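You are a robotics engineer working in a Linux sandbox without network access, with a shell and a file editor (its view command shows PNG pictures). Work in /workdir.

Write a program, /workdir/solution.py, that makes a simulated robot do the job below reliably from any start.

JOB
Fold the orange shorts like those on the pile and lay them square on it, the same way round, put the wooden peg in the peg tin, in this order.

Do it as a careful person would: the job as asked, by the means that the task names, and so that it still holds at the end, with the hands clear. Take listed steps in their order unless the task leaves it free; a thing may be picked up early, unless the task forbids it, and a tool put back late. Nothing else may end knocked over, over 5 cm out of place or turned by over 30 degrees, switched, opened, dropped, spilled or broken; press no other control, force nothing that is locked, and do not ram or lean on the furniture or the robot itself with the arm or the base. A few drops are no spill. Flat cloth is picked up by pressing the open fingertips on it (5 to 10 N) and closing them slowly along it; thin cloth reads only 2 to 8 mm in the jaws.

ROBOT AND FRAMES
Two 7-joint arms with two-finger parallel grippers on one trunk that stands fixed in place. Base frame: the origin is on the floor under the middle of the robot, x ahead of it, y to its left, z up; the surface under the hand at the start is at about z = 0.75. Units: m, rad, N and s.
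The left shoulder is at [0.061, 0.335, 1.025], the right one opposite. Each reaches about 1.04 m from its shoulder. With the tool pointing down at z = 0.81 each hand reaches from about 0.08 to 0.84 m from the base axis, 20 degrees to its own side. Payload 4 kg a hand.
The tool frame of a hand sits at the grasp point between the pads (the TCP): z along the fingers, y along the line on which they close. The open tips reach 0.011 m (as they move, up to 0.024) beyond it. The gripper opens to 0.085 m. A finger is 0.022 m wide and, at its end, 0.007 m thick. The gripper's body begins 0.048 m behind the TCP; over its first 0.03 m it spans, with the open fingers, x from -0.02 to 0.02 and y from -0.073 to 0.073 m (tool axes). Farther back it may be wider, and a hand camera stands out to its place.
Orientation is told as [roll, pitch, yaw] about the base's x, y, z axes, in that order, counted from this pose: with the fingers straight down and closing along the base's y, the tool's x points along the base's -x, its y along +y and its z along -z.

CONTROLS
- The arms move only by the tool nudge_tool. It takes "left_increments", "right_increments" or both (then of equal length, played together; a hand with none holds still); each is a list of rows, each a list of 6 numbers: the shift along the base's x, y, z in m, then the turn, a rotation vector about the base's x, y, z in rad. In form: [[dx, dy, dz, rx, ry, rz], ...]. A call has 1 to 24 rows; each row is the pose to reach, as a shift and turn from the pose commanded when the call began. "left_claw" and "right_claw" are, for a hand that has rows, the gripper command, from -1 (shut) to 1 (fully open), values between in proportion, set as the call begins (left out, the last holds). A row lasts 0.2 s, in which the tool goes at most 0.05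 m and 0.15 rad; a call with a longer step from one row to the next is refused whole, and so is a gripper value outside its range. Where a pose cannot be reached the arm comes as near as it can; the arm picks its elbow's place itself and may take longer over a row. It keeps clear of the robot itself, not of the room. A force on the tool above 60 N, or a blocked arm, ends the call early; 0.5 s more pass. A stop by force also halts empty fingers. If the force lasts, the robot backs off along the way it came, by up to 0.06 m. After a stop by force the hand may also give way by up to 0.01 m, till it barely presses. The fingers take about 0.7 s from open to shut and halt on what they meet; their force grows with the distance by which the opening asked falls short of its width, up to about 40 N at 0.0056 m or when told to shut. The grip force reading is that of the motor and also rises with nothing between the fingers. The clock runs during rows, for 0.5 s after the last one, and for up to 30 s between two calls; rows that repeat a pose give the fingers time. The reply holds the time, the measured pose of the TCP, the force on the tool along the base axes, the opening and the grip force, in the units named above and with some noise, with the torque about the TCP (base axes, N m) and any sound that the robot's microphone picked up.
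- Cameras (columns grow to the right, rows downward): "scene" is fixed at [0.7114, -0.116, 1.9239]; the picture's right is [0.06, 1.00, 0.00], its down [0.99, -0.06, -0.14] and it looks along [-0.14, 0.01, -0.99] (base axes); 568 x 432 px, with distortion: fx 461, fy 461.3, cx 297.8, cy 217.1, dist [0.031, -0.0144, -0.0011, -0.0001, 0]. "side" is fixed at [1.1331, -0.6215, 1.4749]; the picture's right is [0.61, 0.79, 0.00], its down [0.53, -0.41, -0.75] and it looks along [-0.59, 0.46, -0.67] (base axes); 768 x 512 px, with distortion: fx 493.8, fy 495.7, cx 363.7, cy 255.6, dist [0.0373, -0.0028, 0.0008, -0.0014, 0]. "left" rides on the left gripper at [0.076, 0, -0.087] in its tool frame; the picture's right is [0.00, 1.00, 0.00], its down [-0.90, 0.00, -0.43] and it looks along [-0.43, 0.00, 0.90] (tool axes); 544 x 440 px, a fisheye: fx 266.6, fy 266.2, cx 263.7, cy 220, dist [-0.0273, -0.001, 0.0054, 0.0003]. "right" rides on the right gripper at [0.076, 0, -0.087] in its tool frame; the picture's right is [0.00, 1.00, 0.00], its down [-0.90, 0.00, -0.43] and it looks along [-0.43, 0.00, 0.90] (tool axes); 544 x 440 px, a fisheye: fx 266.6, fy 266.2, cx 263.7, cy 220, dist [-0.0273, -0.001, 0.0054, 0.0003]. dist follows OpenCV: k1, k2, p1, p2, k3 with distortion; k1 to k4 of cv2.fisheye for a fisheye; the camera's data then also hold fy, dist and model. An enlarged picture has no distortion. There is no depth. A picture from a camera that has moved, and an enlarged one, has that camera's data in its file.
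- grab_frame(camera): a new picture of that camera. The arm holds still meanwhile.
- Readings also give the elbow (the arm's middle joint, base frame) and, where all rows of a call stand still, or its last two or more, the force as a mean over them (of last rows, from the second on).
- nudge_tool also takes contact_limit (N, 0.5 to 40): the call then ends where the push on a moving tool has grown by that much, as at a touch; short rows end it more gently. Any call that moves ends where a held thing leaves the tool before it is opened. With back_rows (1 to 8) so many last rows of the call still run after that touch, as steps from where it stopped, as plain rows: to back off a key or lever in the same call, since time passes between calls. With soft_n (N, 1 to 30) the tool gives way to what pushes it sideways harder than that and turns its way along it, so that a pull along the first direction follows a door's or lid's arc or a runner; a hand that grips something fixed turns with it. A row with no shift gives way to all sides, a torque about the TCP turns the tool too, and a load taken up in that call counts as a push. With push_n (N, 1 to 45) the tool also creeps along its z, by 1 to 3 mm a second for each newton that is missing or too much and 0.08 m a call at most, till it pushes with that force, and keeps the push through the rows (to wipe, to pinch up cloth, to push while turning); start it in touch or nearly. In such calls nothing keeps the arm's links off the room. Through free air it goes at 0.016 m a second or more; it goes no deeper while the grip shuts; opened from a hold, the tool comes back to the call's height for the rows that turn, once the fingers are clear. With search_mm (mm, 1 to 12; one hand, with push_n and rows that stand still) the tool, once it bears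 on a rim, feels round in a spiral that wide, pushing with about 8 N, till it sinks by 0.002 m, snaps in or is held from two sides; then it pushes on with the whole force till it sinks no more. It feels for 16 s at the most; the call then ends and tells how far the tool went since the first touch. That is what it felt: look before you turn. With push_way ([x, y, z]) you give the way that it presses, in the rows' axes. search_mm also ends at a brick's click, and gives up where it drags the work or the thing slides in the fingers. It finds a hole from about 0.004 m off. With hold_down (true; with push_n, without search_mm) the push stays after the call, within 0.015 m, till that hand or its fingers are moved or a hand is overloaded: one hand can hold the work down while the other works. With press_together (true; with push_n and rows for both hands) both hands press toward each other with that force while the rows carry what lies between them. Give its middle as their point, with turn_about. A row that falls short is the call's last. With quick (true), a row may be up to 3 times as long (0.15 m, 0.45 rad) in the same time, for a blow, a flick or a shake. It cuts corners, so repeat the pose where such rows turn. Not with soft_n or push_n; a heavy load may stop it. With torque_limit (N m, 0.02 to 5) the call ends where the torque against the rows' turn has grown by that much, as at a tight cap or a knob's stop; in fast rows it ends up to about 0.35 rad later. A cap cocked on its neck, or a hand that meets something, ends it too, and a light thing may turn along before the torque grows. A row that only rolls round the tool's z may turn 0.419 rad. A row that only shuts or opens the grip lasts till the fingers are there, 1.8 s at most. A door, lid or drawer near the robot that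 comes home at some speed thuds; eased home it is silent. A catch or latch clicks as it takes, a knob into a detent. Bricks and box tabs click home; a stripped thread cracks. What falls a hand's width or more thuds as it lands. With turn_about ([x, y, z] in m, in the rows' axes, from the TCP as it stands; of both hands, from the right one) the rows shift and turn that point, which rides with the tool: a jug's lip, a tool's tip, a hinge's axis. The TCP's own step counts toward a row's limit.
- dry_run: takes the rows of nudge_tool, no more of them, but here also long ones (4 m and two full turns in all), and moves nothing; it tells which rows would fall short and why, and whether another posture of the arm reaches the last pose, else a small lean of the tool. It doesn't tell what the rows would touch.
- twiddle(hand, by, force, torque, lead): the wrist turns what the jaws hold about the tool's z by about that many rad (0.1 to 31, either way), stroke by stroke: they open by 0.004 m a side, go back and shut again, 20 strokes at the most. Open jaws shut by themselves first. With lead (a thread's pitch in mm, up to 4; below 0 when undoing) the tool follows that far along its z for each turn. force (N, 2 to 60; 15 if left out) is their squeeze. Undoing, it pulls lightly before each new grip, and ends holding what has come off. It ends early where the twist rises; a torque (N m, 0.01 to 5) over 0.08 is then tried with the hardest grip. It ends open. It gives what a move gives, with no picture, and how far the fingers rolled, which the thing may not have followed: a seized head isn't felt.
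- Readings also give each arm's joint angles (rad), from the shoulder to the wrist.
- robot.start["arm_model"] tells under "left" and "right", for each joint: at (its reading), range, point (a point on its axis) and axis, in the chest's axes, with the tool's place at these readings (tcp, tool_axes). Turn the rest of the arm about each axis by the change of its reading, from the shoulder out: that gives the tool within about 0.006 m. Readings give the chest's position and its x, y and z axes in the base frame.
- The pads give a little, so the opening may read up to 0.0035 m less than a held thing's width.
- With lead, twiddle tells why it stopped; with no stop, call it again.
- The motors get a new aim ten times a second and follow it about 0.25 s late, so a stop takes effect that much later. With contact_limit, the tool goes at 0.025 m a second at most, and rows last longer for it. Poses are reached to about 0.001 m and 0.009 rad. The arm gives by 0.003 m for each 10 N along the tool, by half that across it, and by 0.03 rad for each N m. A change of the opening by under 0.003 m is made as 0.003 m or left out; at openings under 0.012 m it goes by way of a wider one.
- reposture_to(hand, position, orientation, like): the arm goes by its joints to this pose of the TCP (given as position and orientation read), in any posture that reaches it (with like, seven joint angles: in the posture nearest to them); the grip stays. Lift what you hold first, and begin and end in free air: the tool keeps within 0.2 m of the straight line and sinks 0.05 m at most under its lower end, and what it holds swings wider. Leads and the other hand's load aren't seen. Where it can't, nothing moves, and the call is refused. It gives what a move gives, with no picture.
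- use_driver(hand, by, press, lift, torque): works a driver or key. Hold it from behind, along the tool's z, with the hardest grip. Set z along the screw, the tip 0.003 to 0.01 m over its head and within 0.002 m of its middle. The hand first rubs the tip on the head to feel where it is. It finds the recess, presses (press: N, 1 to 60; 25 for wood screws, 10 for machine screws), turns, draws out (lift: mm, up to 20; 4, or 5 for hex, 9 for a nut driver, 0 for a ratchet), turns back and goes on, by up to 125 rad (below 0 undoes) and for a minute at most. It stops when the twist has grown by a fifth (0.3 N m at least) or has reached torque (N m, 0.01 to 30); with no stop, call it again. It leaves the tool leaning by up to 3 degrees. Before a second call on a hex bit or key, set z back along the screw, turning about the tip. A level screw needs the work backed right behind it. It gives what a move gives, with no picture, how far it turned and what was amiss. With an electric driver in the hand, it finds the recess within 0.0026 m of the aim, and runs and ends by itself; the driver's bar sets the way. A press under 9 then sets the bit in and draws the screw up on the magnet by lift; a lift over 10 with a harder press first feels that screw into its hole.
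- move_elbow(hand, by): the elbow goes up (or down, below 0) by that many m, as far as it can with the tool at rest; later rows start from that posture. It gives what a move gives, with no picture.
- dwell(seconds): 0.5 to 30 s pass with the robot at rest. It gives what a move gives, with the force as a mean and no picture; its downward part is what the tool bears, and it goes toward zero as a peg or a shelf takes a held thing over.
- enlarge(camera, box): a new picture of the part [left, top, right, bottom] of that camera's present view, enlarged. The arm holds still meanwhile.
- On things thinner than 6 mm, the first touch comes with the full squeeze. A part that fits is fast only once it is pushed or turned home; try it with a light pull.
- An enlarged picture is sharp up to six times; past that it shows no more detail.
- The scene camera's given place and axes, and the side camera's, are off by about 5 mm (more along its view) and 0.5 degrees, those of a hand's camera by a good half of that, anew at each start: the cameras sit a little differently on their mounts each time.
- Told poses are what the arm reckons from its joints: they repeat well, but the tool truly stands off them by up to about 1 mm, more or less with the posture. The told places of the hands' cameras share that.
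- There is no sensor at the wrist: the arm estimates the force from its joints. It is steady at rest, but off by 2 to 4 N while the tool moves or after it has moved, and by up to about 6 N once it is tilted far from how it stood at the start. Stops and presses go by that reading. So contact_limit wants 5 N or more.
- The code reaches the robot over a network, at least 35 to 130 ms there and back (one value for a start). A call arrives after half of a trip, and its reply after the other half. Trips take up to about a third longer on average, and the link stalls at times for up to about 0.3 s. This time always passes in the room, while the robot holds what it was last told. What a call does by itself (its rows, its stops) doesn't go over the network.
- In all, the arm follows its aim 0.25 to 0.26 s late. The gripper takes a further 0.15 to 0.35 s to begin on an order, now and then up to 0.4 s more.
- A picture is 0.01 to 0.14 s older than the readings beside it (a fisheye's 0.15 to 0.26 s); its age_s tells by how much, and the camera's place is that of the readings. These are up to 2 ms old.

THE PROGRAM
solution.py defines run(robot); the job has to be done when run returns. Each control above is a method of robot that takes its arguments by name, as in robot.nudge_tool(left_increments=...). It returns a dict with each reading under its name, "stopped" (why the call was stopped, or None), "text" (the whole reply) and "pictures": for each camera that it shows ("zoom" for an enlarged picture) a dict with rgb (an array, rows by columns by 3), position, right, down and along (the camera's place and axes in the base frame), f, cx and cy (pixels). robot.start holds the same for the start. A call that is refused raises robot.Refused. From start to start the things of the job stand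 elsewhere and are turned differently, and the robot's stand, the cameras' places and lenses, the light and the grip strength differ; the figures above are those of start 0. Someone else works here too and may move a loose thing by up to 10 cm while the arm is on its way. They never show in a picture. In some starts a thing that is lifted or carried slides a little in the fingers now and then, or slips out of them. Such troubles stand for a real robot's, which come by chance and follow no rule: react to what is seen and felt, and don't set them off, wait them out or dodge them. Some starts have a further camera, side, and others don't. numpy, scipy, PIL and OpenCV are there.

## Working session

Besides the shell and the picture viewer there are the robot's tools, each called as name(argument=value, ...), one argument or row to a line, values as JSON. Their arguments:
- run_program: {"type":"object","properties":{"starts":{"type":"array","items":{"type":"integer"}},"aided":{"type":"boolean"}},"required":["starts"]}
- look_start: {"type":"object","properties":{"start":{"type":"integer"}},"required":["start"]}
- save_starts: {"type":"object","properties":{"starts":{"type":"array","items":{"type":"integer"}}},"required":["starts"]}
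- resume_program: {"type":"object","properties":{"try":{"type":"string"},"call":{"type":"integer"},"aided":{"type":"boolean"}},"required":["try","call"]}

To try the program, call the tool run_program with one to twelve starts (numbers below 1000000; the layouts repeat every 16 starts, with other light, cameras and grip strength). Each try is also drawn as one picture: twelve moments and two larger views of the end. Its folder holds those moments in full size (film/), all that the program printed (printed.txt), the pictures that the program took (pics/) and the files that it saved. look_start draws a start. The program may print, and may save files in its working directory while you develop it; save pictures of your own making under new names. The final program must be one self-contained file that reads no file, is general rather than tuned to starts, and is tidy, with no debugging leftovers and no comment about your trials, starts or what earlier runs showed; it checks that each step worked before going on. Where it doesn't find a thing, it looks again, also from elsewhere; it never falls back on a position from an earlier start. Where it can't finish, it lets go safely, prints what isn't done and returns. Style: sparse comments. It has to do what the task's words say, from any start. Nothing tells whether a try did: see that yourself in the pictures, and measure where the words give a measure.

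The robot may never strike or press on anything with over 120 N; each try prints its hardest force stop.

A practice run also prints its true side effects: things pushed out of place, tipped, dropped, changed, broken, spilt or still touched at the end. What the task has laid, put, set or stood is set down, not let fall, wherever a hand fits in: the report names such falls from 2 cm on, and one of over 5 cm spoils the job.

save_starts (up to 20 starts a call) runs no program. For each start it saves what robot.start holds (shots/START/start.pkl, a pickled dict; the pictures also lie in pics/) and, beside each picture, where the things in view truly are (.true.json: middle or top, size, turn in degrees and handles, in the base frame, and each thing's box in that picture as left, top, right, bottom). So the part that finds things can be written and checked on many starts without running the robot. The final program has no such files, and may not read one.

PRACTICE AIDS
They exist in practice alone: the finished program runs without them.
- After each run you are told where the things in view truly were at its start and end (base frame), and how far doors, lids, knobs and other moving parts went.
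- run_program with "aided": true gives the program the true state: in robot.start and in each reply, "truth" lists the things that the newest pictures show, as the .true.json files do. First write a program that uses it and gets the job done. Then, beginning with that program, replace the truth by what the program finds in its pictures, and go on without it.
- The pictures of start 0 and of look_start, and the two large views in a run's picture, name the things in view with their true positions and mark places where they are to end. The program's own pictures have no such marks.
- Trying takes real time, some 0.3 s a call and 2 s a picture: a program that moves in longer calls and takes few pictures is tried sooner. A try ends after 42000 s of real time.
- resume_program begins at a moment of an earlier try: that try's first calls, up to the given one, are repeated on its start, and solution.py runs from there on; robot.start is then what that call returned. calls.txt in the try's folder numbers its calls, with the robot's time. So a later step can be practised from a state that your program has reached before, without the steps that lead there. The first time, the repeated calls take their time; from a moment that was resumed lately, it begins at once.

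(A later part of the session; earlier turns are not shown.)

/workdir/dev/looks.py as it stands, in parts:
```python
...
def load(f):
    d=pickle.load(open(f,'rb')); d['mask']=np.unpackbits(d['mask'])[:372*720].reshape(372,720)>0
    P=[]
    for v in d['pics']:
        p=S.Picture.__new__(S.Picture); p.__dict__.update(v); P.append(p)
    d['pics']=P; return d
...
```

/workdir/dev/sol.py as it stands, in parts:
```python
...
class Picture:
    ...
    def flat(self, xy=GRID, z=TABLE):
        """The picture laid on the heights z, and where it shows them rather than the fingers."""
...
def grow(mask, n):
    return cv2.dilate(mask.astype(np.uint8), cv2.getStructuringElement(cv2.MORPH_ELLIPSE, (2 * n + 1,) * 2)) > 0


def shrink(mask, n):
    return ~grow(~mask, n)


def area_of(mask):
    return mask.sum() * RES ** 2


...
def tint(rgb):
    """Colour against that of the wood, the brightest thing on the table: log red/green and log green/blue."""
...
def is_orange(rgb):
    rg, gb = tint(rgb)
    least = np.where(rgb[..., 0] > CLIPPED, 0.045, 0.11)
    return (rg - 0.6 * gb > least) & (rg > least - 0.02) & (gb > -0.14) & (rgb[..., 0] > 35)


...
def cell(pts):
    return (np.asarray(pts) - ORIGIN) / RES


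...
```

View /tmp/s.png

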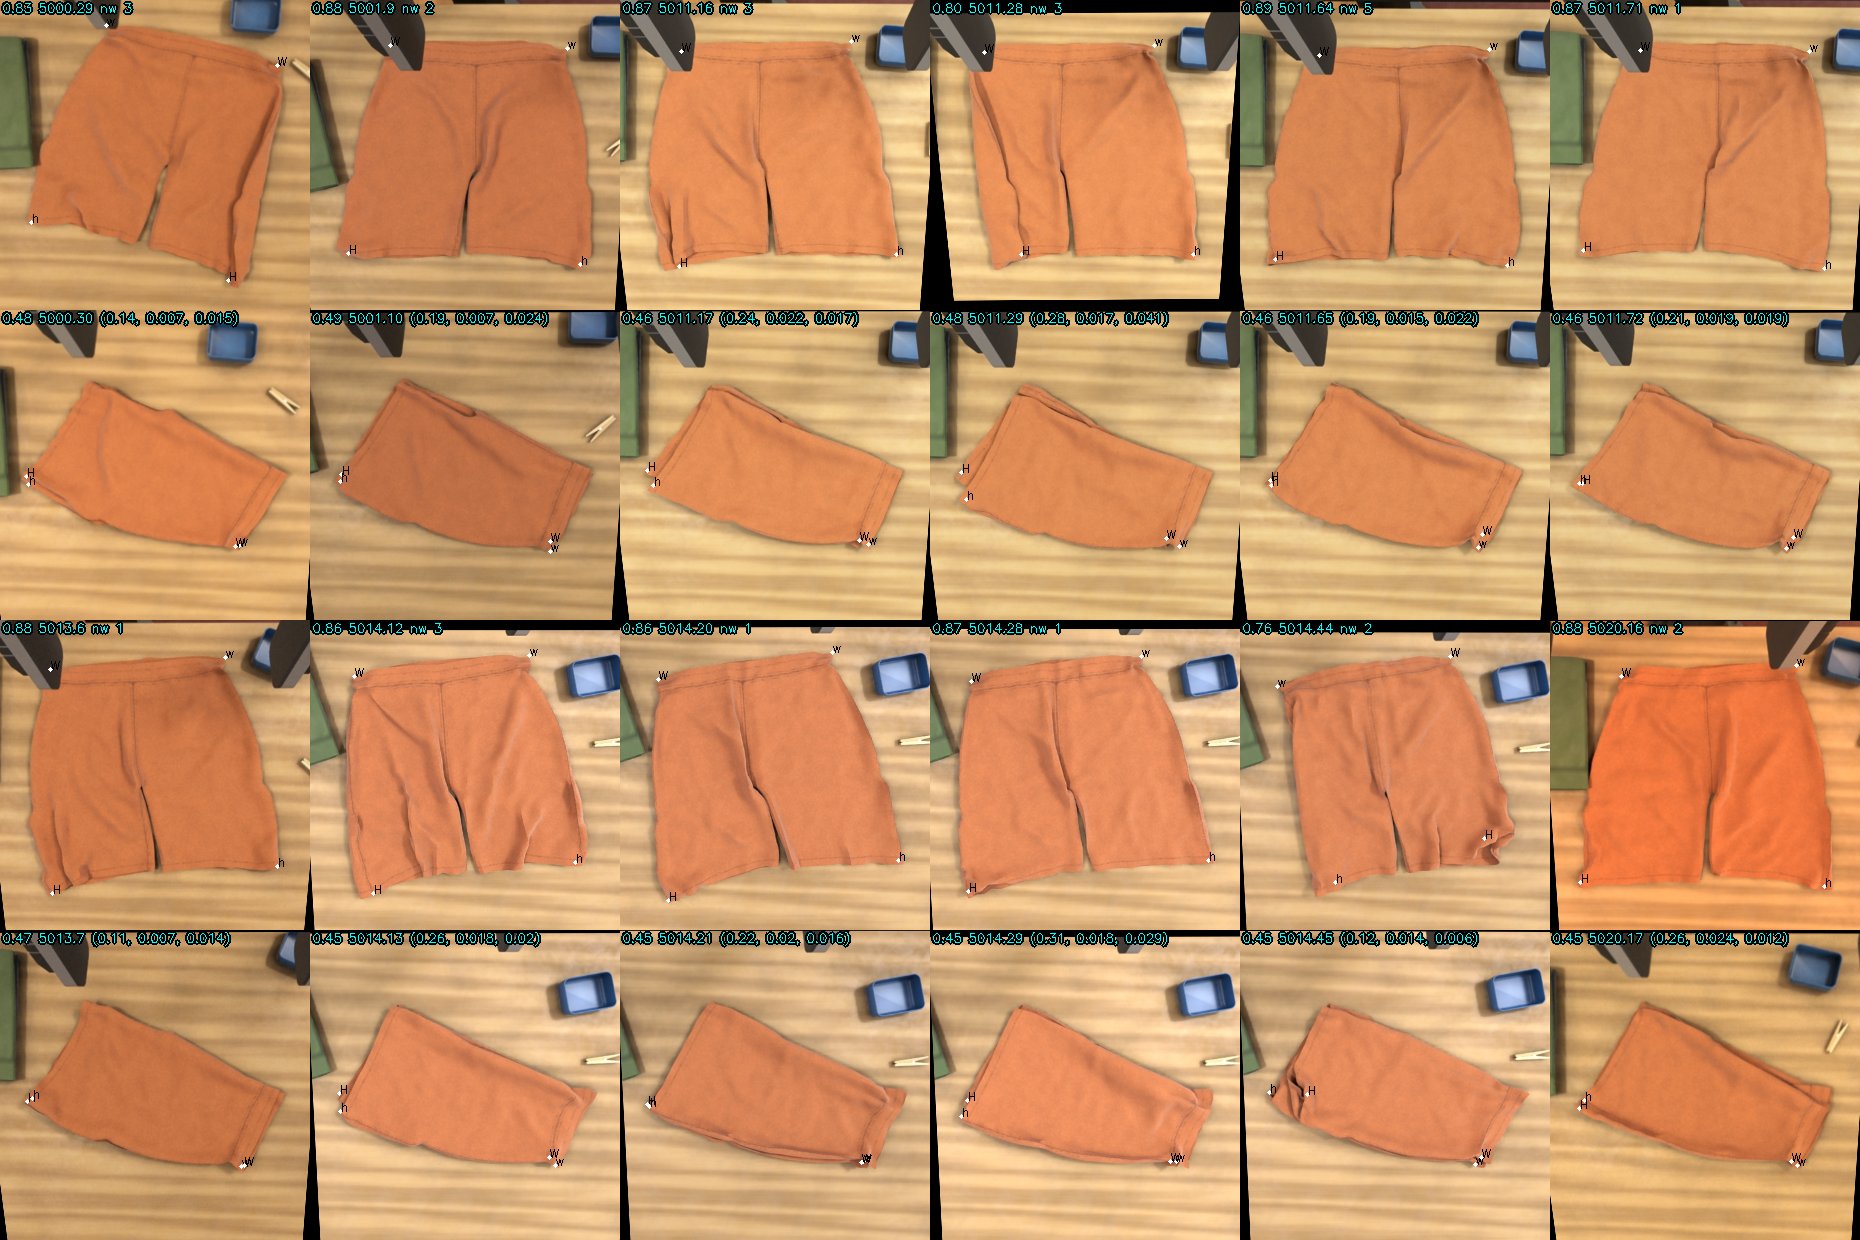

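```bash
cd /workdir; python3 dev/pairs.py 024 270 7 12 28 >/dev/null; python3 dev/piles.py 300 6 024.5000 024.5001 024.5011 024.5013 024.5014 024.5020 024.5022 024.5024 024.5025 024.5028 024.5031 024.5034; python3 dev/meas.py 024.5000 024.5001 024.5011 024.5013 024.5014 024.5020 024.5022 024.5024 024.5025 024.5028 024.5031 024.5034; grep -h "LOOK.*pile" runs/024_*/log.txt | cut -c1-100
```

```text
          fold_c fold_o waist_c waist_o umax | crease_f crease_n  hem_v  hem_u | W     L    | neck u v | outer corner v
5000.31 [  -2.   -6.  277.  278.  279.   -3.   -7. -307.  186.  305.  285.  268.  -15. -310.  817.]
5001.11 [  -8.   -6.  258.  270.  270.   -2.   14. -303.  193.  317.  278.  253.    9. -293.  817.]
5011.18 [   3.  -17.  288.  283.  289.  -25.  -32. -303.  203.  279.  306.  287.  -42. -302.  828.]
5011.66 [  -5.  -16.  268.  269.  272.   -6.   -5. -299.  194.  294.  288.  264.  -10. -300.  822.]
5013.08 [  -3.   -9.  266.  272.  272.    3.    1. -305.  185.  308.  281.  263.   -1. -308.  820.]
5014.14 [  -9.   -4.  272.  272.  277.  -26.    9. -288.  202.  297.  287.  263.    1. -276.  829.]
5014.22 [ -12.   -8.  263.  267.  271.  -25.   18. -290.  208.  308.  283.  252.   10. -285.  829.]
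5014.46 [  -9.   -6.  259.  266.  267.  -18.    8. -292.  202.  300.  277.  252.   -6. -282.  825.]
5020.18 [   2.   -5.  276.  277.  278.  -25.  -10. -303.  210.  293.  283.  270.  -12. -295.  832.]
5020.25 [  -4.    1.  262.  273.  274.  -17.   13. -297.  210.  310.  279.  251.   11. -288.  828.]
5020.35 [   1.   -1.  276.  281.  281.  -21.    1. -305.  202.  306.  283.  267.    1. -291.  822.]
5022.15 [  -5.   -5.  270.  275.  276.   -3.    4. -294.  220.  298.  282.  264.   -3. -292.  816.]
5022.22 [  -9.   -4.  271.  272.  274.   -4.   -5. -294.  201.  292.  283.  261.  -10. -292.  818.]
5022.30 [  -1.   -2.  275.  276.  279.    2.   -4. -304.  206.  306.  283.  261.   -9. -295.  822.]
5024.08 [   3.   -3.  269.  288.  291.  -17.    1. -306.  218.  307.  294.  260.    2. -297.  819.]
5024.16 [   2.  -10.  266.  274.  276.  -18.   -4. -312.  198.  308.  286.  263.   -8. -304.  822.]
5025.08 [   0.   -2.  262.  268.  269.   -7.    8. -309.  195.  317.  273.  259.   -1. -311.  816.]
5028.14 [   3.   -5.  274.  275.  277.   -9.   -9. -305.  211.  296.  283.  268.  -14. -304.  816.]
5031.09 [   5.   -7.  286.  279.  286.   -4.    3. -306.  214.  309.  293.  282.  -10. -293.  822.]
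5031.27 [   8.   -8.  281.  279.  281.   -3.    0. -292.  202.  292.  289.  280.  -15. -276.  820.]
5031.35 [   1.  -14.  269.  267.  269.   -5.    1. -308.  193.  309.  283.  268.   -5. -306.  818.]
5034.31 [   0.   -3.  269.  273.  274.  -13.    4. -299.  194.  303.  277.  262.   -6. -299.  823.]
mean  [  -2.   -6.  271.  274.  276.  -11.    0. -301.  202.  302.  284.  265.   -6. -295.  822.]
sd    [ 5.  5.  8.  5.  6.  9. 10.  7.  9.  9.  7.  9. 11. 10.  5.]
LOOK 31 pile beyond [ 1. -0.  9. -8.] short 0.012 out 0.014 excess -0.002 False {'name': 'orange wal
LOOK 11 pile beyond [ 3. -4.  0.  9.] short 0.012 out 0.013 excess -0.002 False {'name': 'orange wal
LOOK 18 pile beyond [ 11.  -3.  18. -29.] short 0.033 out 0.021 excess 0.015 False {'name': 'orange 
LOOK 66 pile beyond [  9.  -8.   2. -11.] short 0.014 out 0.012 excess 0.002 False {'name': 'orange 
LOOK 8 pile beyond [ 3. -3.  3. -1.] short 0.016 out 0.008 excess -0.004 False {'name': 'orange walk
LOOK 14 pile beyond [  4. -18.   7.   4.] short 0.031 out 0.010 excess 0.011 False {'name': 'orange 
LOOK 22 pile beyond [  6. -17.   1.  13.] short 0.027 out 0.015 excess 0.007 False {'name': 'orange 
LOOK 46 pile beyond [  5. -15.  -4.   3.] short 0.020 out 0.011 excess -0.000 False {'name': 'orange
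LOOK 18 pile beyond [ -0.  -5.   8. -15.] short 0.031 out 0.014 excess 0.011 False {'name': 'orange 
LOOK 25 pile beyond [ -1. -12.   3.   7.] short 0.021 out 0.014 excess 0.001 False {'name': 'orange 
LOOK 35 pile beyond [-4. -3. 11. -5.] short 0.022 out 0.016 excess 0.002 False {'name': 'orange walk
LOOK 15 pile beyond [ -0. -14.   5.  -3.] short 0.011 out 0.024 excess 0.002 False {'name': 'orange 
LOOK 22 pile beyond [  3. -12.   4.  -9.] short 0.010 out 0.009 excess 0.004 False {'name': 'orange 
LOOK 30 pile beyond [-2. -4.  8. -4.] short 0.011 out 0.012 excess -0.003 False {'name': 'orange wal
LOOK 8 pile beyond [-3. -1. 21. -5.] short 0.019 out 0.026 excess 0.010 False {'name': 'orange walki
LOOK 16 pile beyond [  5.   5.   6. -10.] short 0.020 out 0.017 excess 0.000 False {'name': 'orange 
LOOK 8 pile beyond [-2.  1. -1.  3.] short 0.011 out 0.010 excess -0.008 False {'name': 'orange walk
LOOK 14 pile beyond [ -1.  -2.   7. -14.] short 0.017 out 0.014 excess -0.001 False {'name': 'orange
LOOK 9 pile beyond [ 1. -1. 16. -1.] short 0.015 out 0.017 excess 0.005 False {'name': 'orange walki
LOOK 27 pile beyond [  3. -16.  12.  -7.] short 0.014 out 0.014 excess 0.005 False {'name': 'orange 
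LOOK 35 pile beyond [ 8.  1. -2. -5.] short 0.011 out 0.011 excess -0.003 False {'name': 'orange wal
LOOK 31 pile beyond [-3. -9.  4. -1.] short 0.019 out 0.008 excess -0.001 False {'name': 'orange wal
```

View /tmp/s.png

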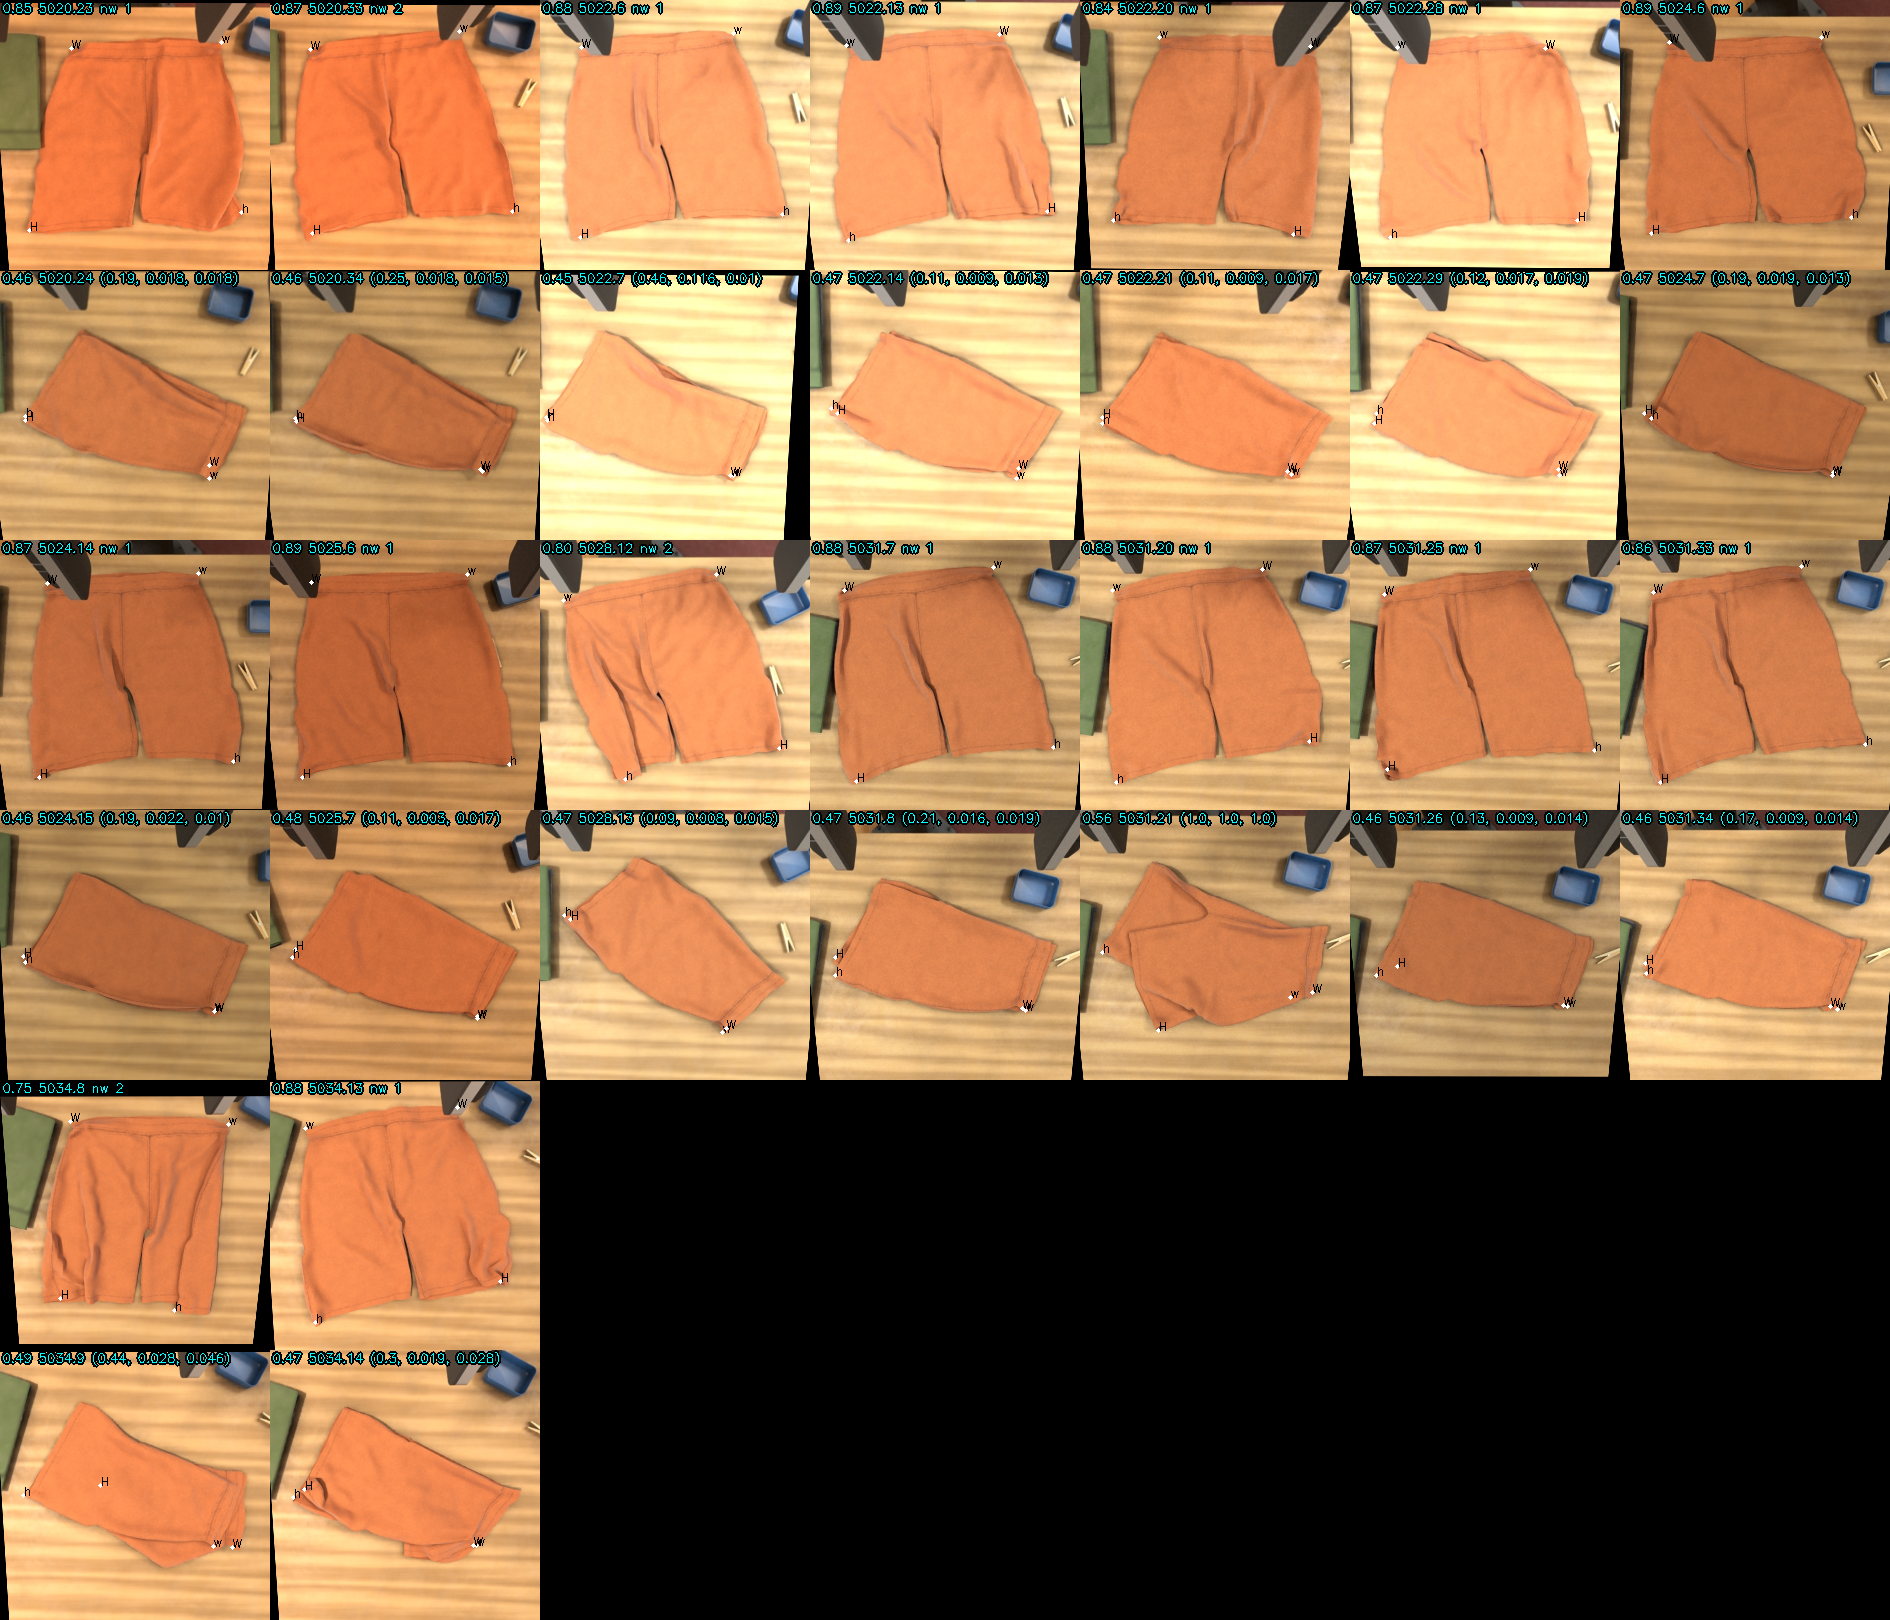

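View /tmp/p.png

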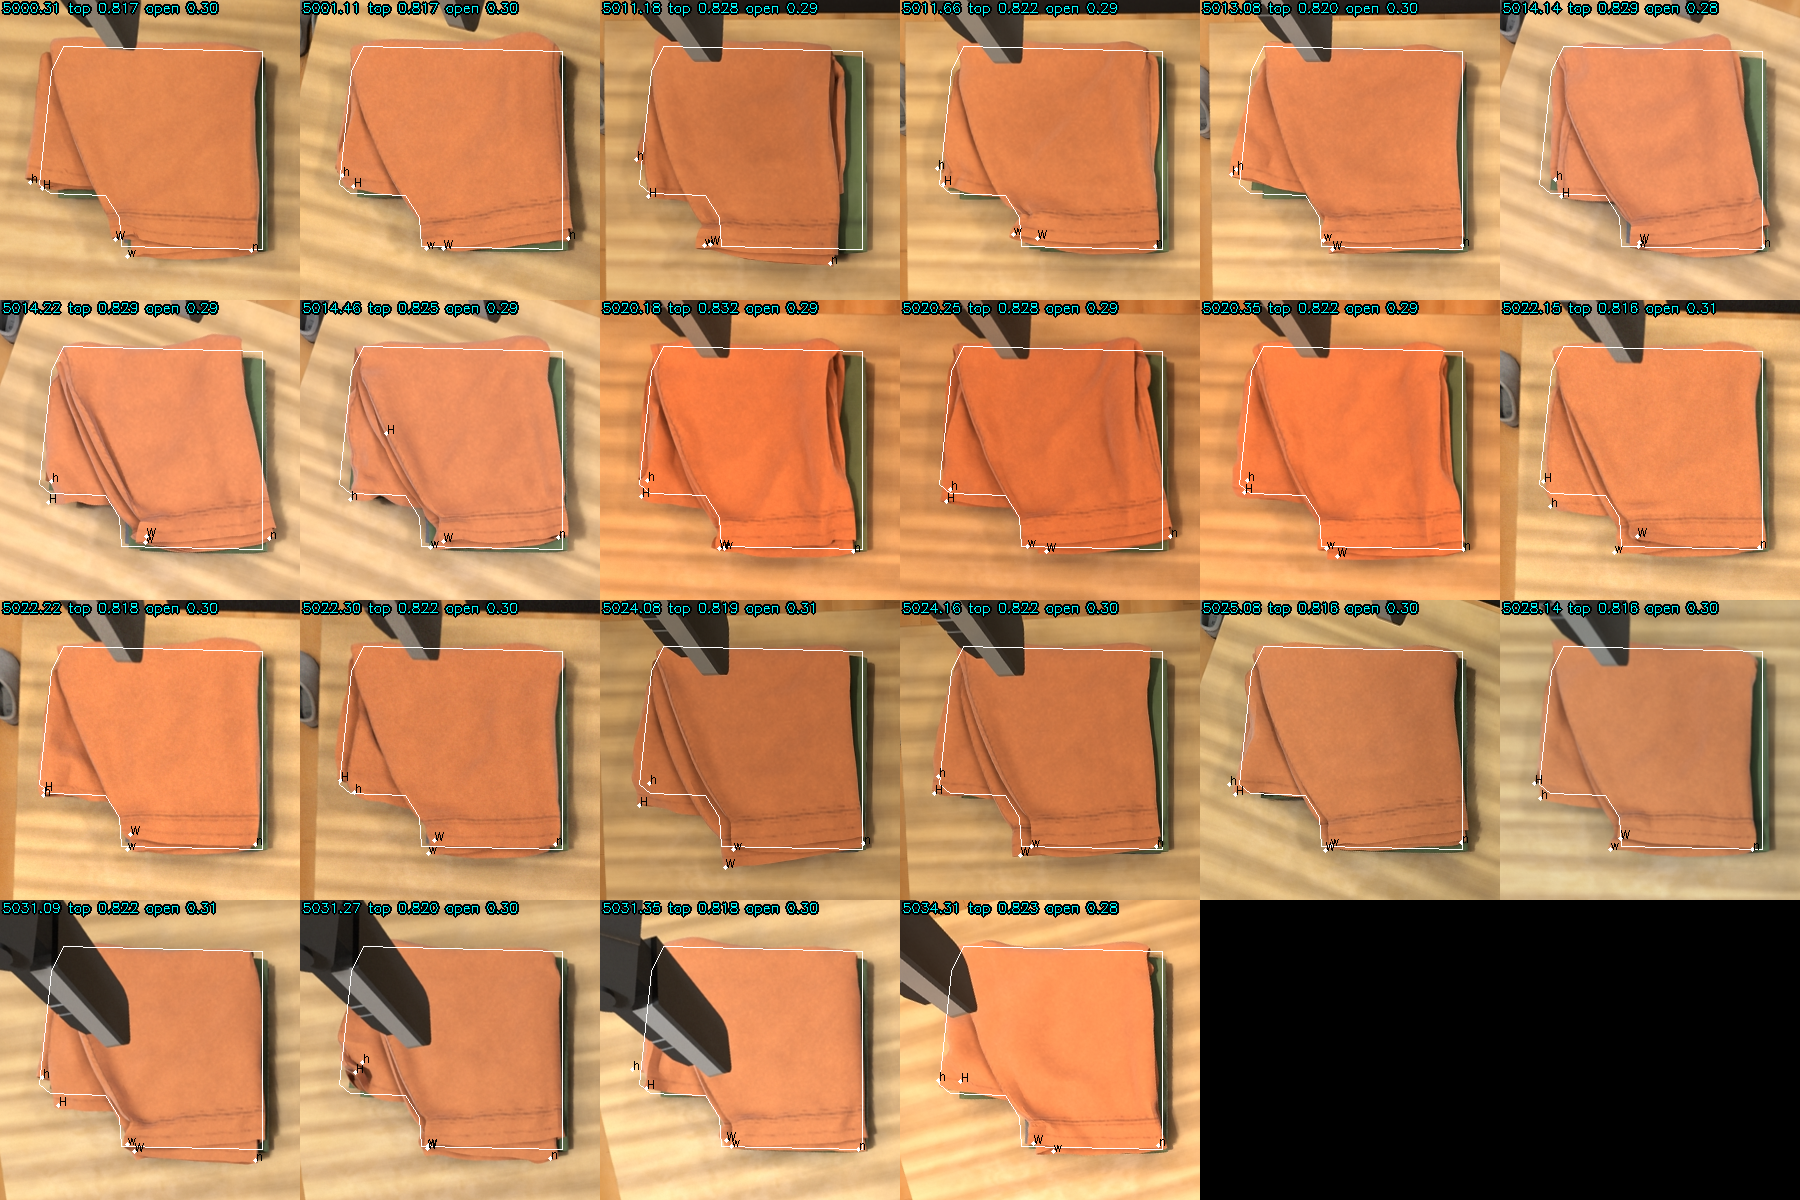

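```bash
cd /workdir; grep -B4 "fell short" runs/024_*/log.txt runs/017_*/log.txt | cut -c1-330; grep -h "SITE" runs/024_start5031/log.txt runs/017_start39/log.txt; grep -h TROUBLE runs/024_*/log.txt | cut -c1-100 | sort | uniq -c
```

```text
runs/024_start5031/log.txt-  n9  40s t223.1 l 0.789 0.312 1.057 w4.9 F4 q-0.2,0.9 r 0.656 -0.058 1.060 w3.4 F6 q0.5,0.8
runs/024_start5031/log.txt-  n18  74s t227.8 l 0.557 0.402 0.792 w4.9 F3 q-0.5,0.7 r 0.422 0.029 0.792 w3.4 F5 q1.6,0.9
runs/024_start5031/log.txt-  n1  18s t229.2 l 0.557 0.404 0.792 w39.9 F1 q-0.5,0.7 r 0.420 0.026 0.790 w39.5 F0 q1.6,0.9
runs/024_start5031/log.txt-  n6  17s t230.9 l 0.507 0.427 0.793 w39.9 F1 q-0.6,0.7 r 0.387 0.043 0.790 w39.5 F1 q1.6,0.9 right hand out of reach, approached as far as the arm can: row 2 (row 2: the arm would meet the robot's body; short by 0.018 m and 0.0 rad)
runs/024_start5031/log.txt:TROUBLE a hand fell short
--
runs/024_start5031/log.txt-  n9  33s t617.8 l 0.791 0.314 1.060 w5.3 F2 q-0.2,0.9 r 0.655 -0.057 1.061 w2.7 F3 q0.4,0.8
runs/024_start5031/log.txt-  n18  79s t623.4 l 0.555 0.402 0.789 w4.9 F2 q-0.6,0.7 r 0.420 0.028 0.790 w2.7 F3 q1.6,0.9
runs/024_start5031/log.txt-  n1  16s t624.8 l 0.555 0.402 0.789 w39.9 F1 q-0.6,0.7 r 0.420 0.028 0.790 w40.7 F3 q1.6,0.9
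runs/024_start5031/log.txt-  n6  10s t625.8 l 0.505 0.425 0.789 w39.9 F1 q-0.6,0.7 r 0.392 0.041 0.790 w40.7 F2 q1.6,0.9 right hand out of reach, approached as far as the arm can: row 2 (row 2: the arm would meet the robot's body; short by 0.024 m and 0.0 rad)
runs/024_start5031/log.txt:TROUBLE a hand fell short
--
runs/024_start5031/log.txt-  n9  39s t782.5 l 0.790 0.312 1.058 w5.3 F4 q-0.2,1.0 r 0.655 -0.056 1.060 w4.2 F6 q0.4,0.8
runs/024_start5031/log.txt-  n18  57s t786.9 l 0.558 0.402 0.792 w5.3 F4 q-1.1,1.2 r 0.423 0.028 0.792 w4.2 F4 q1.6,0.9
runs/024_start5031/log.txt-  n1  21s t789.0 l 0.556 0.404 0.791 w39.9 F0 q-1.1,1.2 r 0.421 0.026 0.790 w39.9 F3 q1.6,0.9
runs/024_start5031/log.txt-  n6  8s t790.0 l 0.506 0.427 0.792 w39.9 F0 q-1.3,1.1 r 0.395 0.038 0.790 w39.9 F2 q1.6,0.9 right hand out of reach, approached as far as the arm can: row 2 (row 2: the arm would meet the robot's body; short by 0.027 m and 0.0 rad)
runs/024_start5031/log.txt:TROUBLE a hand fell short
--
runs/024_start5031/log.txt-  n9  35s t1042.6 l 0.791 0.314 1.060 w5.3 F3 q-0.2,1.0 r 0.656 -0.056 1.060 w3.4 F3 q0.4,0.8
runs/024_start5031/log.txt-  n18  64s t1047.1 l 0.556 0.402 0.790 w5.3 F2 q-1.1,1.1 r 0.421 0.027 0.790 w3.4 F3 q1.6,0.9
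runs/024_start5031/log.txt-  n1  16s t1048.5 l 0.557 0.402 0.790 w39.9 F1 q-1.1,1.1 r 0.421 0.028 0.789 w39.5 F1 q1.6,0.9
runs/024_start5031/log.txt-  n6  10s t1049.5 l 0.506 0.425 0.791 w39.9 F2 q-1.2,1.1 r 0.395 0.039 0.790 w39.5 F1 q1.6,0.9 right hand out of reach, approached as far as the arm can: row 2 (row 2: the arm would meet the robot's body; short by 0.027 m and 0.0 rad)
runs/024_start5031/log.txt:TROUBLE a hand fell short
--
runs/024_start5034/log.txt-  n1 p 16s t508.2 l 0.776 0.501 0.778 w45.6 F4 q-0.5,1.4 r 0.811 0.013 0.776 w45.6 F3 q0.2,1.4
runs/024_start5034/log.txt-  n2 p 103s t513.9 l 0.777 0.501 0.778 w4.9 F7 q-0.5,1.4 r 0.811 0.017 0.779 w6.7 F7 q0.2,1.4
runs/024_start5034/log.txt-HELD 4.9 6.7
runs/024_start5034/log.txt-  n17  58s t517.8 l 0.694 0.278 1.224 w4.1 F5 q-0.2,0.7 r 0.704 -0.196 1.208 w4.9 F2 q-0.1,1.0 right hand out of reach, approached as far as the arm can: row 13 (row 13: joint 7 at its end (1 is at the shoulder); short by 0.02 m and 0.017 rad)
runs/024_start5034/log.txt:TROUBLE a hand fell short
--
runs/024_start5034/log.txt-HALF [ 0.852 -0.039 -2.265] misfit 0.77 short 0.176 out 0.023 off [0.094 0.345]
runs/024_start5034/log.txt-ACT strip
runs/024_start5034/log.txt-  at right [ 0.74 -0.21  0.77  4.54  0.    0.  ]
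runs/024_start5034/log.txt-  n18  3s t563.0 l 0.486 0.347 1.183 w85.3 F3 q-0.8,0.3 r 0.594 -0.187 1.157 w45.1 F2 q-0.1,0.9 right hand out of reach, approached as far as the arm can: row 6 (row 6: joint 6, 7 at its end (1 is at the shoulder); short by 0.008 m and 0.052 rad)
runs/024_start5034/log.txt:TROUBLE a hand fell short
--
runs/017_start39/log.txt-  n9  53s t496.4 l 0.790 0.313 1.060 w4.8 F3 q-0.2,1.0 r 0.657 -0.044 1.060 w5.3 F2 q0.4,0.8
runs/017_start39/log.txt-  n18  120s t501.7 l 0.557 0.401 0.790 w4.8 F3 q-1.1,1.1 r 0.423 0.043 0.791 w5.3 F1 q1.5,0.9
runs/017_start39/log.txt-  n1  23s t503.1 l 0.557 0.401 0.790 w40.0 F4 q-1.1,1.1 r 0.423 0.043 0.791 w40.0 F1 q1.5,0.9
runs/017_start39/log.txt-  n6  16s t504.1 l 0.507 0.424 0.790 w40.0 F4 q-1.2,1.0 r 0.388 0.059 0.791 w40.0 F3 q1.6,0.9 right hand out of reach, approached as far as the arm can: row 2 (row 2: the arm would meet the robot's body; short by 0.017 m and 0.0 rad)
runs/017_start39/log.txt:TROUBLE a hand fell short
SITE [0.37  0.06  0.087] cost 0.00413
SITE2 [ 0.54   0.425 -2.007] cost 0.00015
SITE [0.37  0.06  0.087] cost 0.00407
SITE2 [ 0.54   0.425 -2.007] cost 0.00012
      6 TROUBLE a hand fell short
      1 TROUBLE stopped in row 13 (right hand): the held thing left the tool; the commanded pose is now the 
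      1 TROUBLE stopped in row 15 (left hand): the held thing left the tool; the commanded pose is now the m
      1 TROUBLE stopped in row 17 (right hand): the held thing left the tool; the commanded pose is now the 
      1 TROUBLE stopped in row 3 (left hand): the held thing left the tool; the commanded pose is now the me
      1 TROUBLE stopped in row 4 (right hand): the held thing left the tool; the commanded pose is now the m
      3 TROUBLE the cloth is not in the fingers
```

```bash
cd /workdir; cat > dev/t29.py <<'E'
import sys; sys.path.insert(0,'/workdir/dev')
import numpy as np,cv2,looks,sol as S
d=looks.load('/workdir/runs/024_start5022/look07.pkl'); ims=[]
for p in d['pics']:
    rgb,v=p.flat(z=0.753); o=S.is_orange(rgb)&v
    im=rgb.copy(); im2=rgb.copy(); im2[o]=(0,0,255); im2[d['mask']&~S.shrink(d['mask'],1)]=0
    ims.append(np.hstack([im[100:372,280:620],im2[100:372,280:620]]))
    rg,gb=S.tint(rgb)
    for q in [(0.68,0.1),(0.7,0.2),(0.66,0.3),(0.62,0.15),(0.85,0.2),(0.5,0.2)]:
        i,j=S.cell(q).astype(int); print(q,rgb[i,j],round(rg[i,j],3),round(gb[i,j],3),o[i,j])
cv2.imwrite('/tmp/s.png',cv2.resize(np.vstack(ims)[...,::-1],None,fx=2,fy=2))
E
python3 dev/t29.py
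```

```text
(0.68, 0.1) [255 196 127] 0.061 0.101 False
(0.7, 0.2) [255 181 118] 0.138 0.095 True
(0.66, 0.3) [255 224 161] -0.073 -0.004 False
(0.62, 0.15) [254 176 117] 0.164 0.071 True
(0.85, 0.2) [255 233 161] -0.108 0.035 False
(0.5, 0.2) [255 254 186] -0.192 -0.019 False
(0.68, 0.1) [238 139  84] 0.292 0.097 True
(0.7, 0.2) [216 122  73] 0.314 0.101 True
(0.66, 0.3) [210 165 113] 0.004 -0.015 False
(0.62, 0.15) [214 124  76] 0.298 0.08 True
(0.85, 0.2) [217 168 110] 0.013 0.025 False
(0.5, 0.2) [245 196 140] -0.016 -0.051 False
```

View /tmp/s.png

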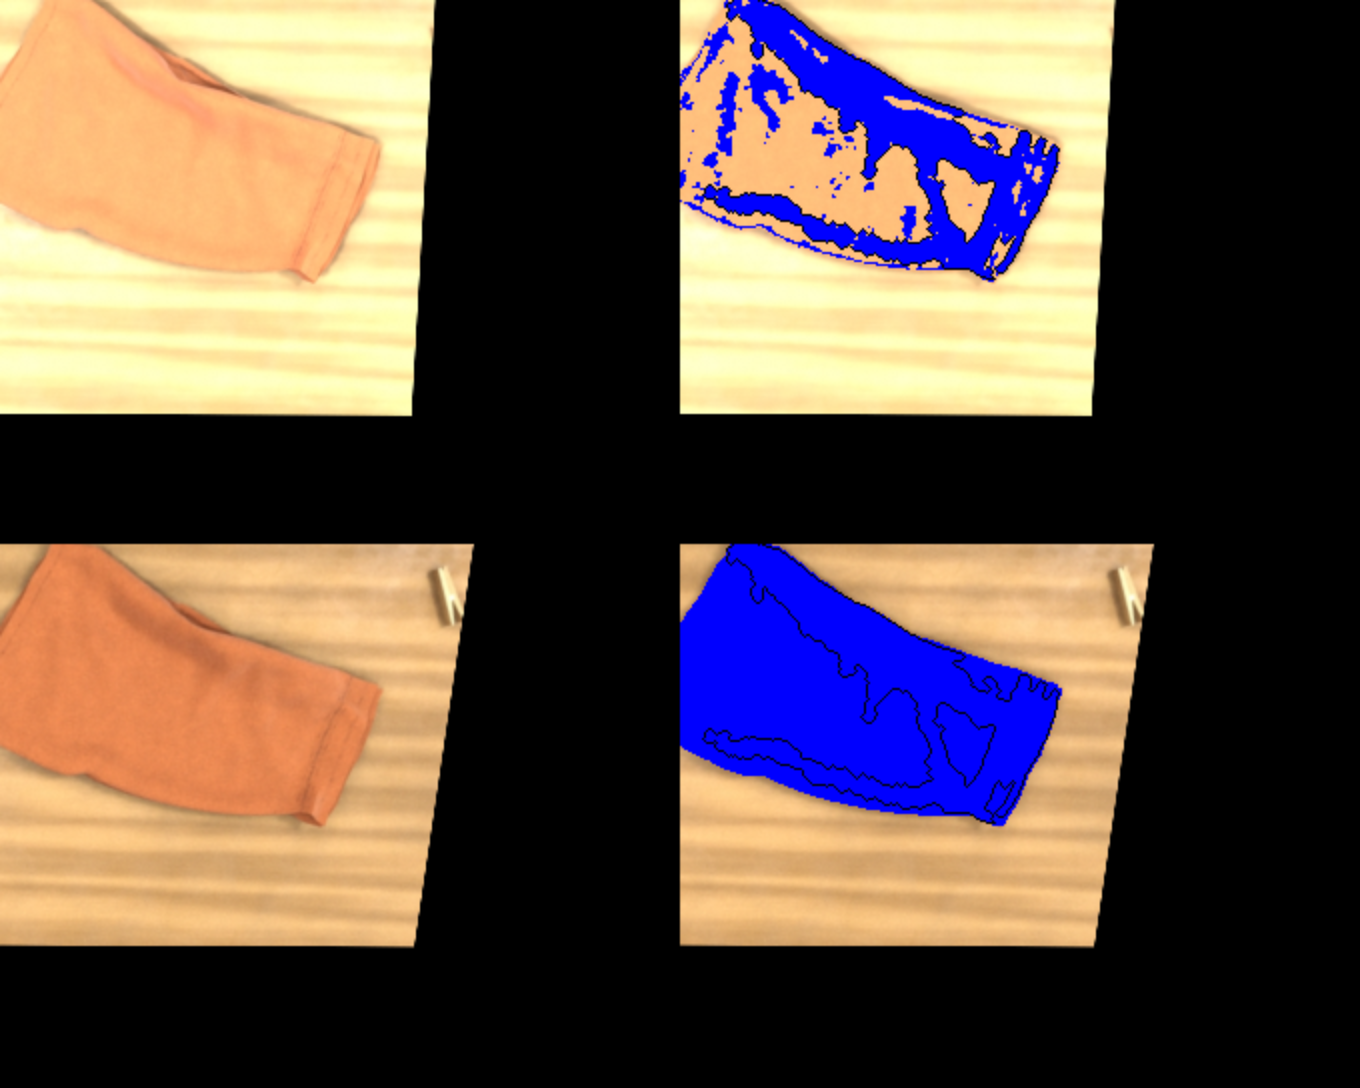

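```bash
cd /workdir; cat > dev/t30.py <<'E'
import sys,glob; sys.path.insert(0,'/workdir/dev')
import numpy as np,cv2,looks,sol as S
from multiprocessing import Pool
def new(rgb):
    rg,gb=S.tint(rgb)
    red=np.where(rgb[...,0]>S.CLIPPED, rg>0.04, (rg-0.6*gb>0.11)&(rg>0.09))
    return red&(gb>-0.14)&(rgb[...,0]>35)
def one(f):
    d=looks.load(f); out=[]
    z=0.753 if 'site' in d else 0.787
    V=[p.flat(z=z) for p in d['pics']]
    for k,(rgb,v) in enumerate(V):
        clip=(rgb[...,0][v]>251).mean()
        if clip<0.01: continue
        a=S.is_orange(rgb)&v; b=new(rgb)&v
        o,ov=V[1-k]; ref=S.is_orange(o)
        far=~S.grow(ref,5)&ov; inn=S.shrink(ref&ov,5)&v
        op=lambda m:S.grow(S.shrink(m,1),1)
        out.append((f[14:],k,clip,S.area_of(op(a)&far)*1e4,S.area_of(op(b)&far)*1e4,S.area_of(~a&inn)*1e4,S.area_of(~b&inn)*1e4))
    return out
if __name__=='__main__':
    fs=sorted(glob.glob('/workdir/runs/02[1-4]_*/look*.pkl'))
    R=[r for o in Pool(4).map(one,fs) for r in o]
    print(len(fs),len(R))
    for r in R:
        if abs(r[3]-r[4])>1 or max(r[5:])>3: print(r[0],r[1],'clip %.2f false %.1f -> %.1f  missed %.1f -> %.1f'%r[2:])
E
nproc; time python3 dev/t30.py
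```

```text
2
345 295
021_start5022/look01.pkl 1 clip 0.06 false 1.6 -> 1.6  missed 26.8 -> 26.8
024_start5000/look04.pkl 1 clip 0.65 false 0.0 -> 353.6  missed 0.0 -> 0.0
024_start5000/look05.pkl 1 clip 0.48 false 0.0 -> 174.2  missed 0.0 -> 0.0
024_start5000/look20.pkl 1 clip 0.27 false 0.0 -> 23.9  missed 0.0 -> 0.0
024_start5000/look22.pkl 1 clip 0.22 false 2.1 -> 7.2  missed 0.0 -> 0.0
024_start5000/look23.pkl 1 clip 0.32 false 0.0 -> 11.7  missed 0.0 -> 0.0
024_start5000/look24.pkl 1 clip 0.45 false 0.0 -> 160.6  missed 0.0 -> 0.0
024_start5000/look25.pkl 1 clip 0.21 false 0.0 -> 21.3  missed 0.0 -> 0.0
024_start5011/look04.pkl 1 clip 0.08 false 0.3 -> 0.3  missed 7.8 -> 7.8
024_start5011/look19.pkl 0 clip 0.03 false 19.1 -> 19.1  missed 15.4 -> 15.4
024_start5011/look32.pkl 1 clip 0.27 false 0.6 -> 6.2  missed 0.0 -> 0.0
024_start5013/look01.pkl 1 clip 0.24 false 0.3 -> 2.1  missed 22.4 -> 22.4
024_start5013/look02.pkl 1 clip 0.60 false 0.1 -> 295.2  missed 5.0 -> 5.1
024_start5014/look01.pkl 1 clip 0.10 false 0.0 -> 0.0  missed 18.8 -> 18.8
024_start5014/look04.pkl 1 clip 0.49 false 0.0 -> 154.5  missed 2.2 -> 2.2
024_start5014/look05.pkl 1 clip 0.16 false 0.1 -> 0.6  missed 6.5 -> 6.5
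024_start5014/look06.pkl 1 clip 0.16 false 0.0 -> 2.9  missed 1.1 -> 1.1
024_start5014/look07.pkl 1 clip 0.16 false 0.0 -> 0.0  missed 5.5 -> 5.5
024_start5014/look12.pkl 1 clip 0.01 false 0.0 -> 0.0  missed 4.3 -> 4.3
024_start5014/look15.pkl 1 clip 0.04 false 24.7 -> 24.7  missed 57.4 -> 57.4
024_start5014/look18.pkl 1 clip 0.08 false 0.0 -> 0.0  missed 21.4 -> 21.4
024_start5014/look19.pkl 1 clip 0.22 false 0.0 -> 0.0  missed 11.7 -> 11.7
024_start5014/look26.pkl 1 clip 0.02 false 0.0 -> 0.0  missed 4.1 -> 4.1
024_start5014/look27.pkl 1 clip 0.05 false 0.0 -> 0.0  missed 5.1 -> 5.1
024_start5014/look28.pkl 1 clip 0.03 false 0.0 -> 0.0  missed 4.1 -> 4.1
024_start5014/look32.pkl 1 clip 0.09 false 3.2 -> 3.3  missed 5.3 -> 5.3
024_start5014/look33.pkl 1 clip 0.39 false 0.0 -> 72.9  missed 4.6 -> 4.6
024_start5014/look35.pkl 1 clip 0.20 false 0.0 -> 6.0  missed 0.4 -> 0.4
024_start5014/look37.pkl 1 clip 0.35 false 0.0 -> 5.3  missed 1.2 -> 1.2
024_start5014/look38.pkl 1 clip 0.08 false 0.0 -> 0.0  missed 5.3 -> 5.3
024_start5014/look40.pkl 1 clip 0.11 false 0.0 -> 0.0  missed 8.4 -> 8.4
024_start5014/look41.pkl 1 clip 0.12 false 0.0 -> 0.0  missed 7.5 -> 7.5
024_start5014/look42.pkl 1 clip 0.02 false 0.2 -> 0.2  missed 5.9 -> 5.9
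024_start5014/look43.pkl 1 clip 0.05 false 0.0 -> 0.0  missed 3.1 -> 3.1
024_start5020/look01.pkl 1 clip 0.14 false 0.0 -> 0.0  missed 4.1 -> 4.1
024_start5020/look03.pkl 1 clip 0.44 false 0.0 -> 62.6  missed 1.0 -> 1.0
024_start5020/look06.pkl 1 clip 0.27 false 0.0 -> 2.9  missed 0.0 -> 0.0
024_start5020/look08.pkl 1 clip 0.47 false 1.6 -> 18.0  missed 0.0 -> 0.0
024_start5020/look09.pkl 1 clip 0.63 false 0.0 -> 183.9  missed 0.0 -> 0.0
024_start5020/look10.pkl 1 clip 0.31 false 0.5 -> 2.4  missed 0.1 -> 0.1
024_start5020/look11.pkl 0 clip 0.09 false 0.0 -> 2.1  missed 0.2 -> 0.2
024_start5020/look12.pkl 1 clip 0.30 false 0.0 -> 8.4  missed 0.0 -> 0.0
024_start5020/look21.pkl 1 clip 0.55 false 0.0 -> 35.2  missed 0.0 -> 0.0
024_start5020/look27.pkl 1 clip 0.74 false 0.0 -> 239.3  missed 0.0 -> 0.0
024_start5022/look01.pkl 1 clip 0.06 false 1.1 -> 1.1  missed 24.9 -> 24.9
024_start5022/look02.pkl 0 clip 0.66 false 13.8 -> 318.7  missed 1.9 -> 1.9
024_start5022/look02.pkl 1 clip 0.21 false 0.5 -> 0.5  missed 11.1 -> 11.1
024_start5022/look03.pkl 0 clip 0.69 false 0.0 -> 435.4  missed 0.9 -> 0.9
024_start5022/look04.pkl 0 clip 0.88 false 0.0 -> 162.8  missed 0.5 -> 0.1
024_start5022/look07.pkl 0 clip 0.89 false 0.0 -> 0.0  missed 519.2 -> 1.1
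024_start5022/look08.pkl 0 clip 0.86 false 0.0 -> 239.9  missed 0.1 -> 0.1
024_start5022/look08.pkl 1 clip 0.16 false 0.0 -> 1.7  missed 0.8 -> 0.8
024_start5022/look09.pkl 0 clip 0.91 false 0.1 -> 160.3  missed 1.0 -> 1.5
024_start5022/look09.pkl 1 clip 0.33 false 5.1 -> 18.9  missed 0.1 -> 0.1
024_start5022/look10.pkl 0 clip 0.64 false 0.0 -> 395.1  missed 0.1 -> 0.1
024_start5022/look11.pkl 0 clip 0.80 false 1.2 -> 395.4  missed 0.0 -> 0.0
024_start5022/look11.pkl 1 clip 0.20 false 0.2 -> 3.6  missed 0.6 -> 0.6
024_start5022/look16.pkl 0 clip 0.70 false 15.9 -> 28.4  missed 22.0 -> 9.3
024_start5022/look16.pkl 1 clip 0.03 false 12.4 -> 12.4  missed 6.1 -> 6.1
024_start5022/look17.pkl 0 clip 0.67 false 1.3 -> 77.1  missed 152.0 -> 3.2
024_start5022/look18.pkl 0 clip 0.78 false 0.0 -> 418.8  missed 0.0 -> 0.0
024_start5022/look23.pkl 0 clip 0.61 false 31.8 -> 31.4  missed 8.6 -> 8.6
024_start5022/look24.pkl 0 clip 0.63 false 3.6 -> 430.3  missed 0.0 -> 0.0
024_start5022/look25.pkl 0 clip 0.81 false 0.9 -> 408.2  missed 0.0 -> 0.0
024_start5022/look26.pkl 0 clip 0.76 false 0.0 -> 437.7  missed 0.1 -> 0.1
024_start5031/look05.pkl 1 clip 0.07 false 0.0 -> 0.0  missed 7.5 -> 7.5
024_start5031/look28.pkl 0 clip 0.05 false 29.2 -> 29.2  missed 19.7 -> 19.7
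024_start5031/look28.pkl 1 clip 0.02 false 20.8 -> 20.8  missed 24.7 -> 24.7
024_start5034/look01.pkl 1 clip 0.29 false 0.0 -> 0.0  missed 11.5 -> 11.5
024_start5034/look02.pkl 1 clip 0.12 false 0.0 -> 0.0  missed 5.9 -> 5.9
024_start5034/look03.pkl 0 clip 0.25 false 2.8 -> 33.1  missed 0.1 -> 0.1
024_start5034/look03.pkl 1 clip 0.20 false 0.0 -> 11.0  missed 2.8 -> 2.9
024_start5034/look11.pkl 0 clip 0.28 false 0.2 -> 118.9  missed 0.0 -> 0.0
024_start5034/look19.pkl 0 clip 0.38 false 3.5 -> 8.6  missed 1.9 -> 1.9
024_start5034/look19.pkl 1 clip 0.62 false 0.1 -> 112.7  missed 2.9 -> 3.1
024_start5034/look20.pkl 1 clip 0.44 false 0.0 -> 13.8  missed 1.6 -> 1.6
024_start5034/look22.pkl 1 clip 0.12 false 0.0 -> 2.0  missed 0.2 -> 0.2
024_start5034/look26.pkl 1 clip 0.55 false 1.9 -> 340.2  missed 0.4 -> 0.4
024_start5034/look27.pkl 1 clip 0.17 false 0.0 -> 61.2  missed 0.0 -> 0.0
024_start5034/look31.pkl 0 clip 0.52 false 0.4 -> 0.4  missed 4.1 -> 4.1
real	0m16.474s
user	0m26.675s
sys	0m2.449s
```

```bash
cd /workdir; python3 dev/pairs.py 017 230 8 0 24 >/dev/null
```

```text
(no output)
```

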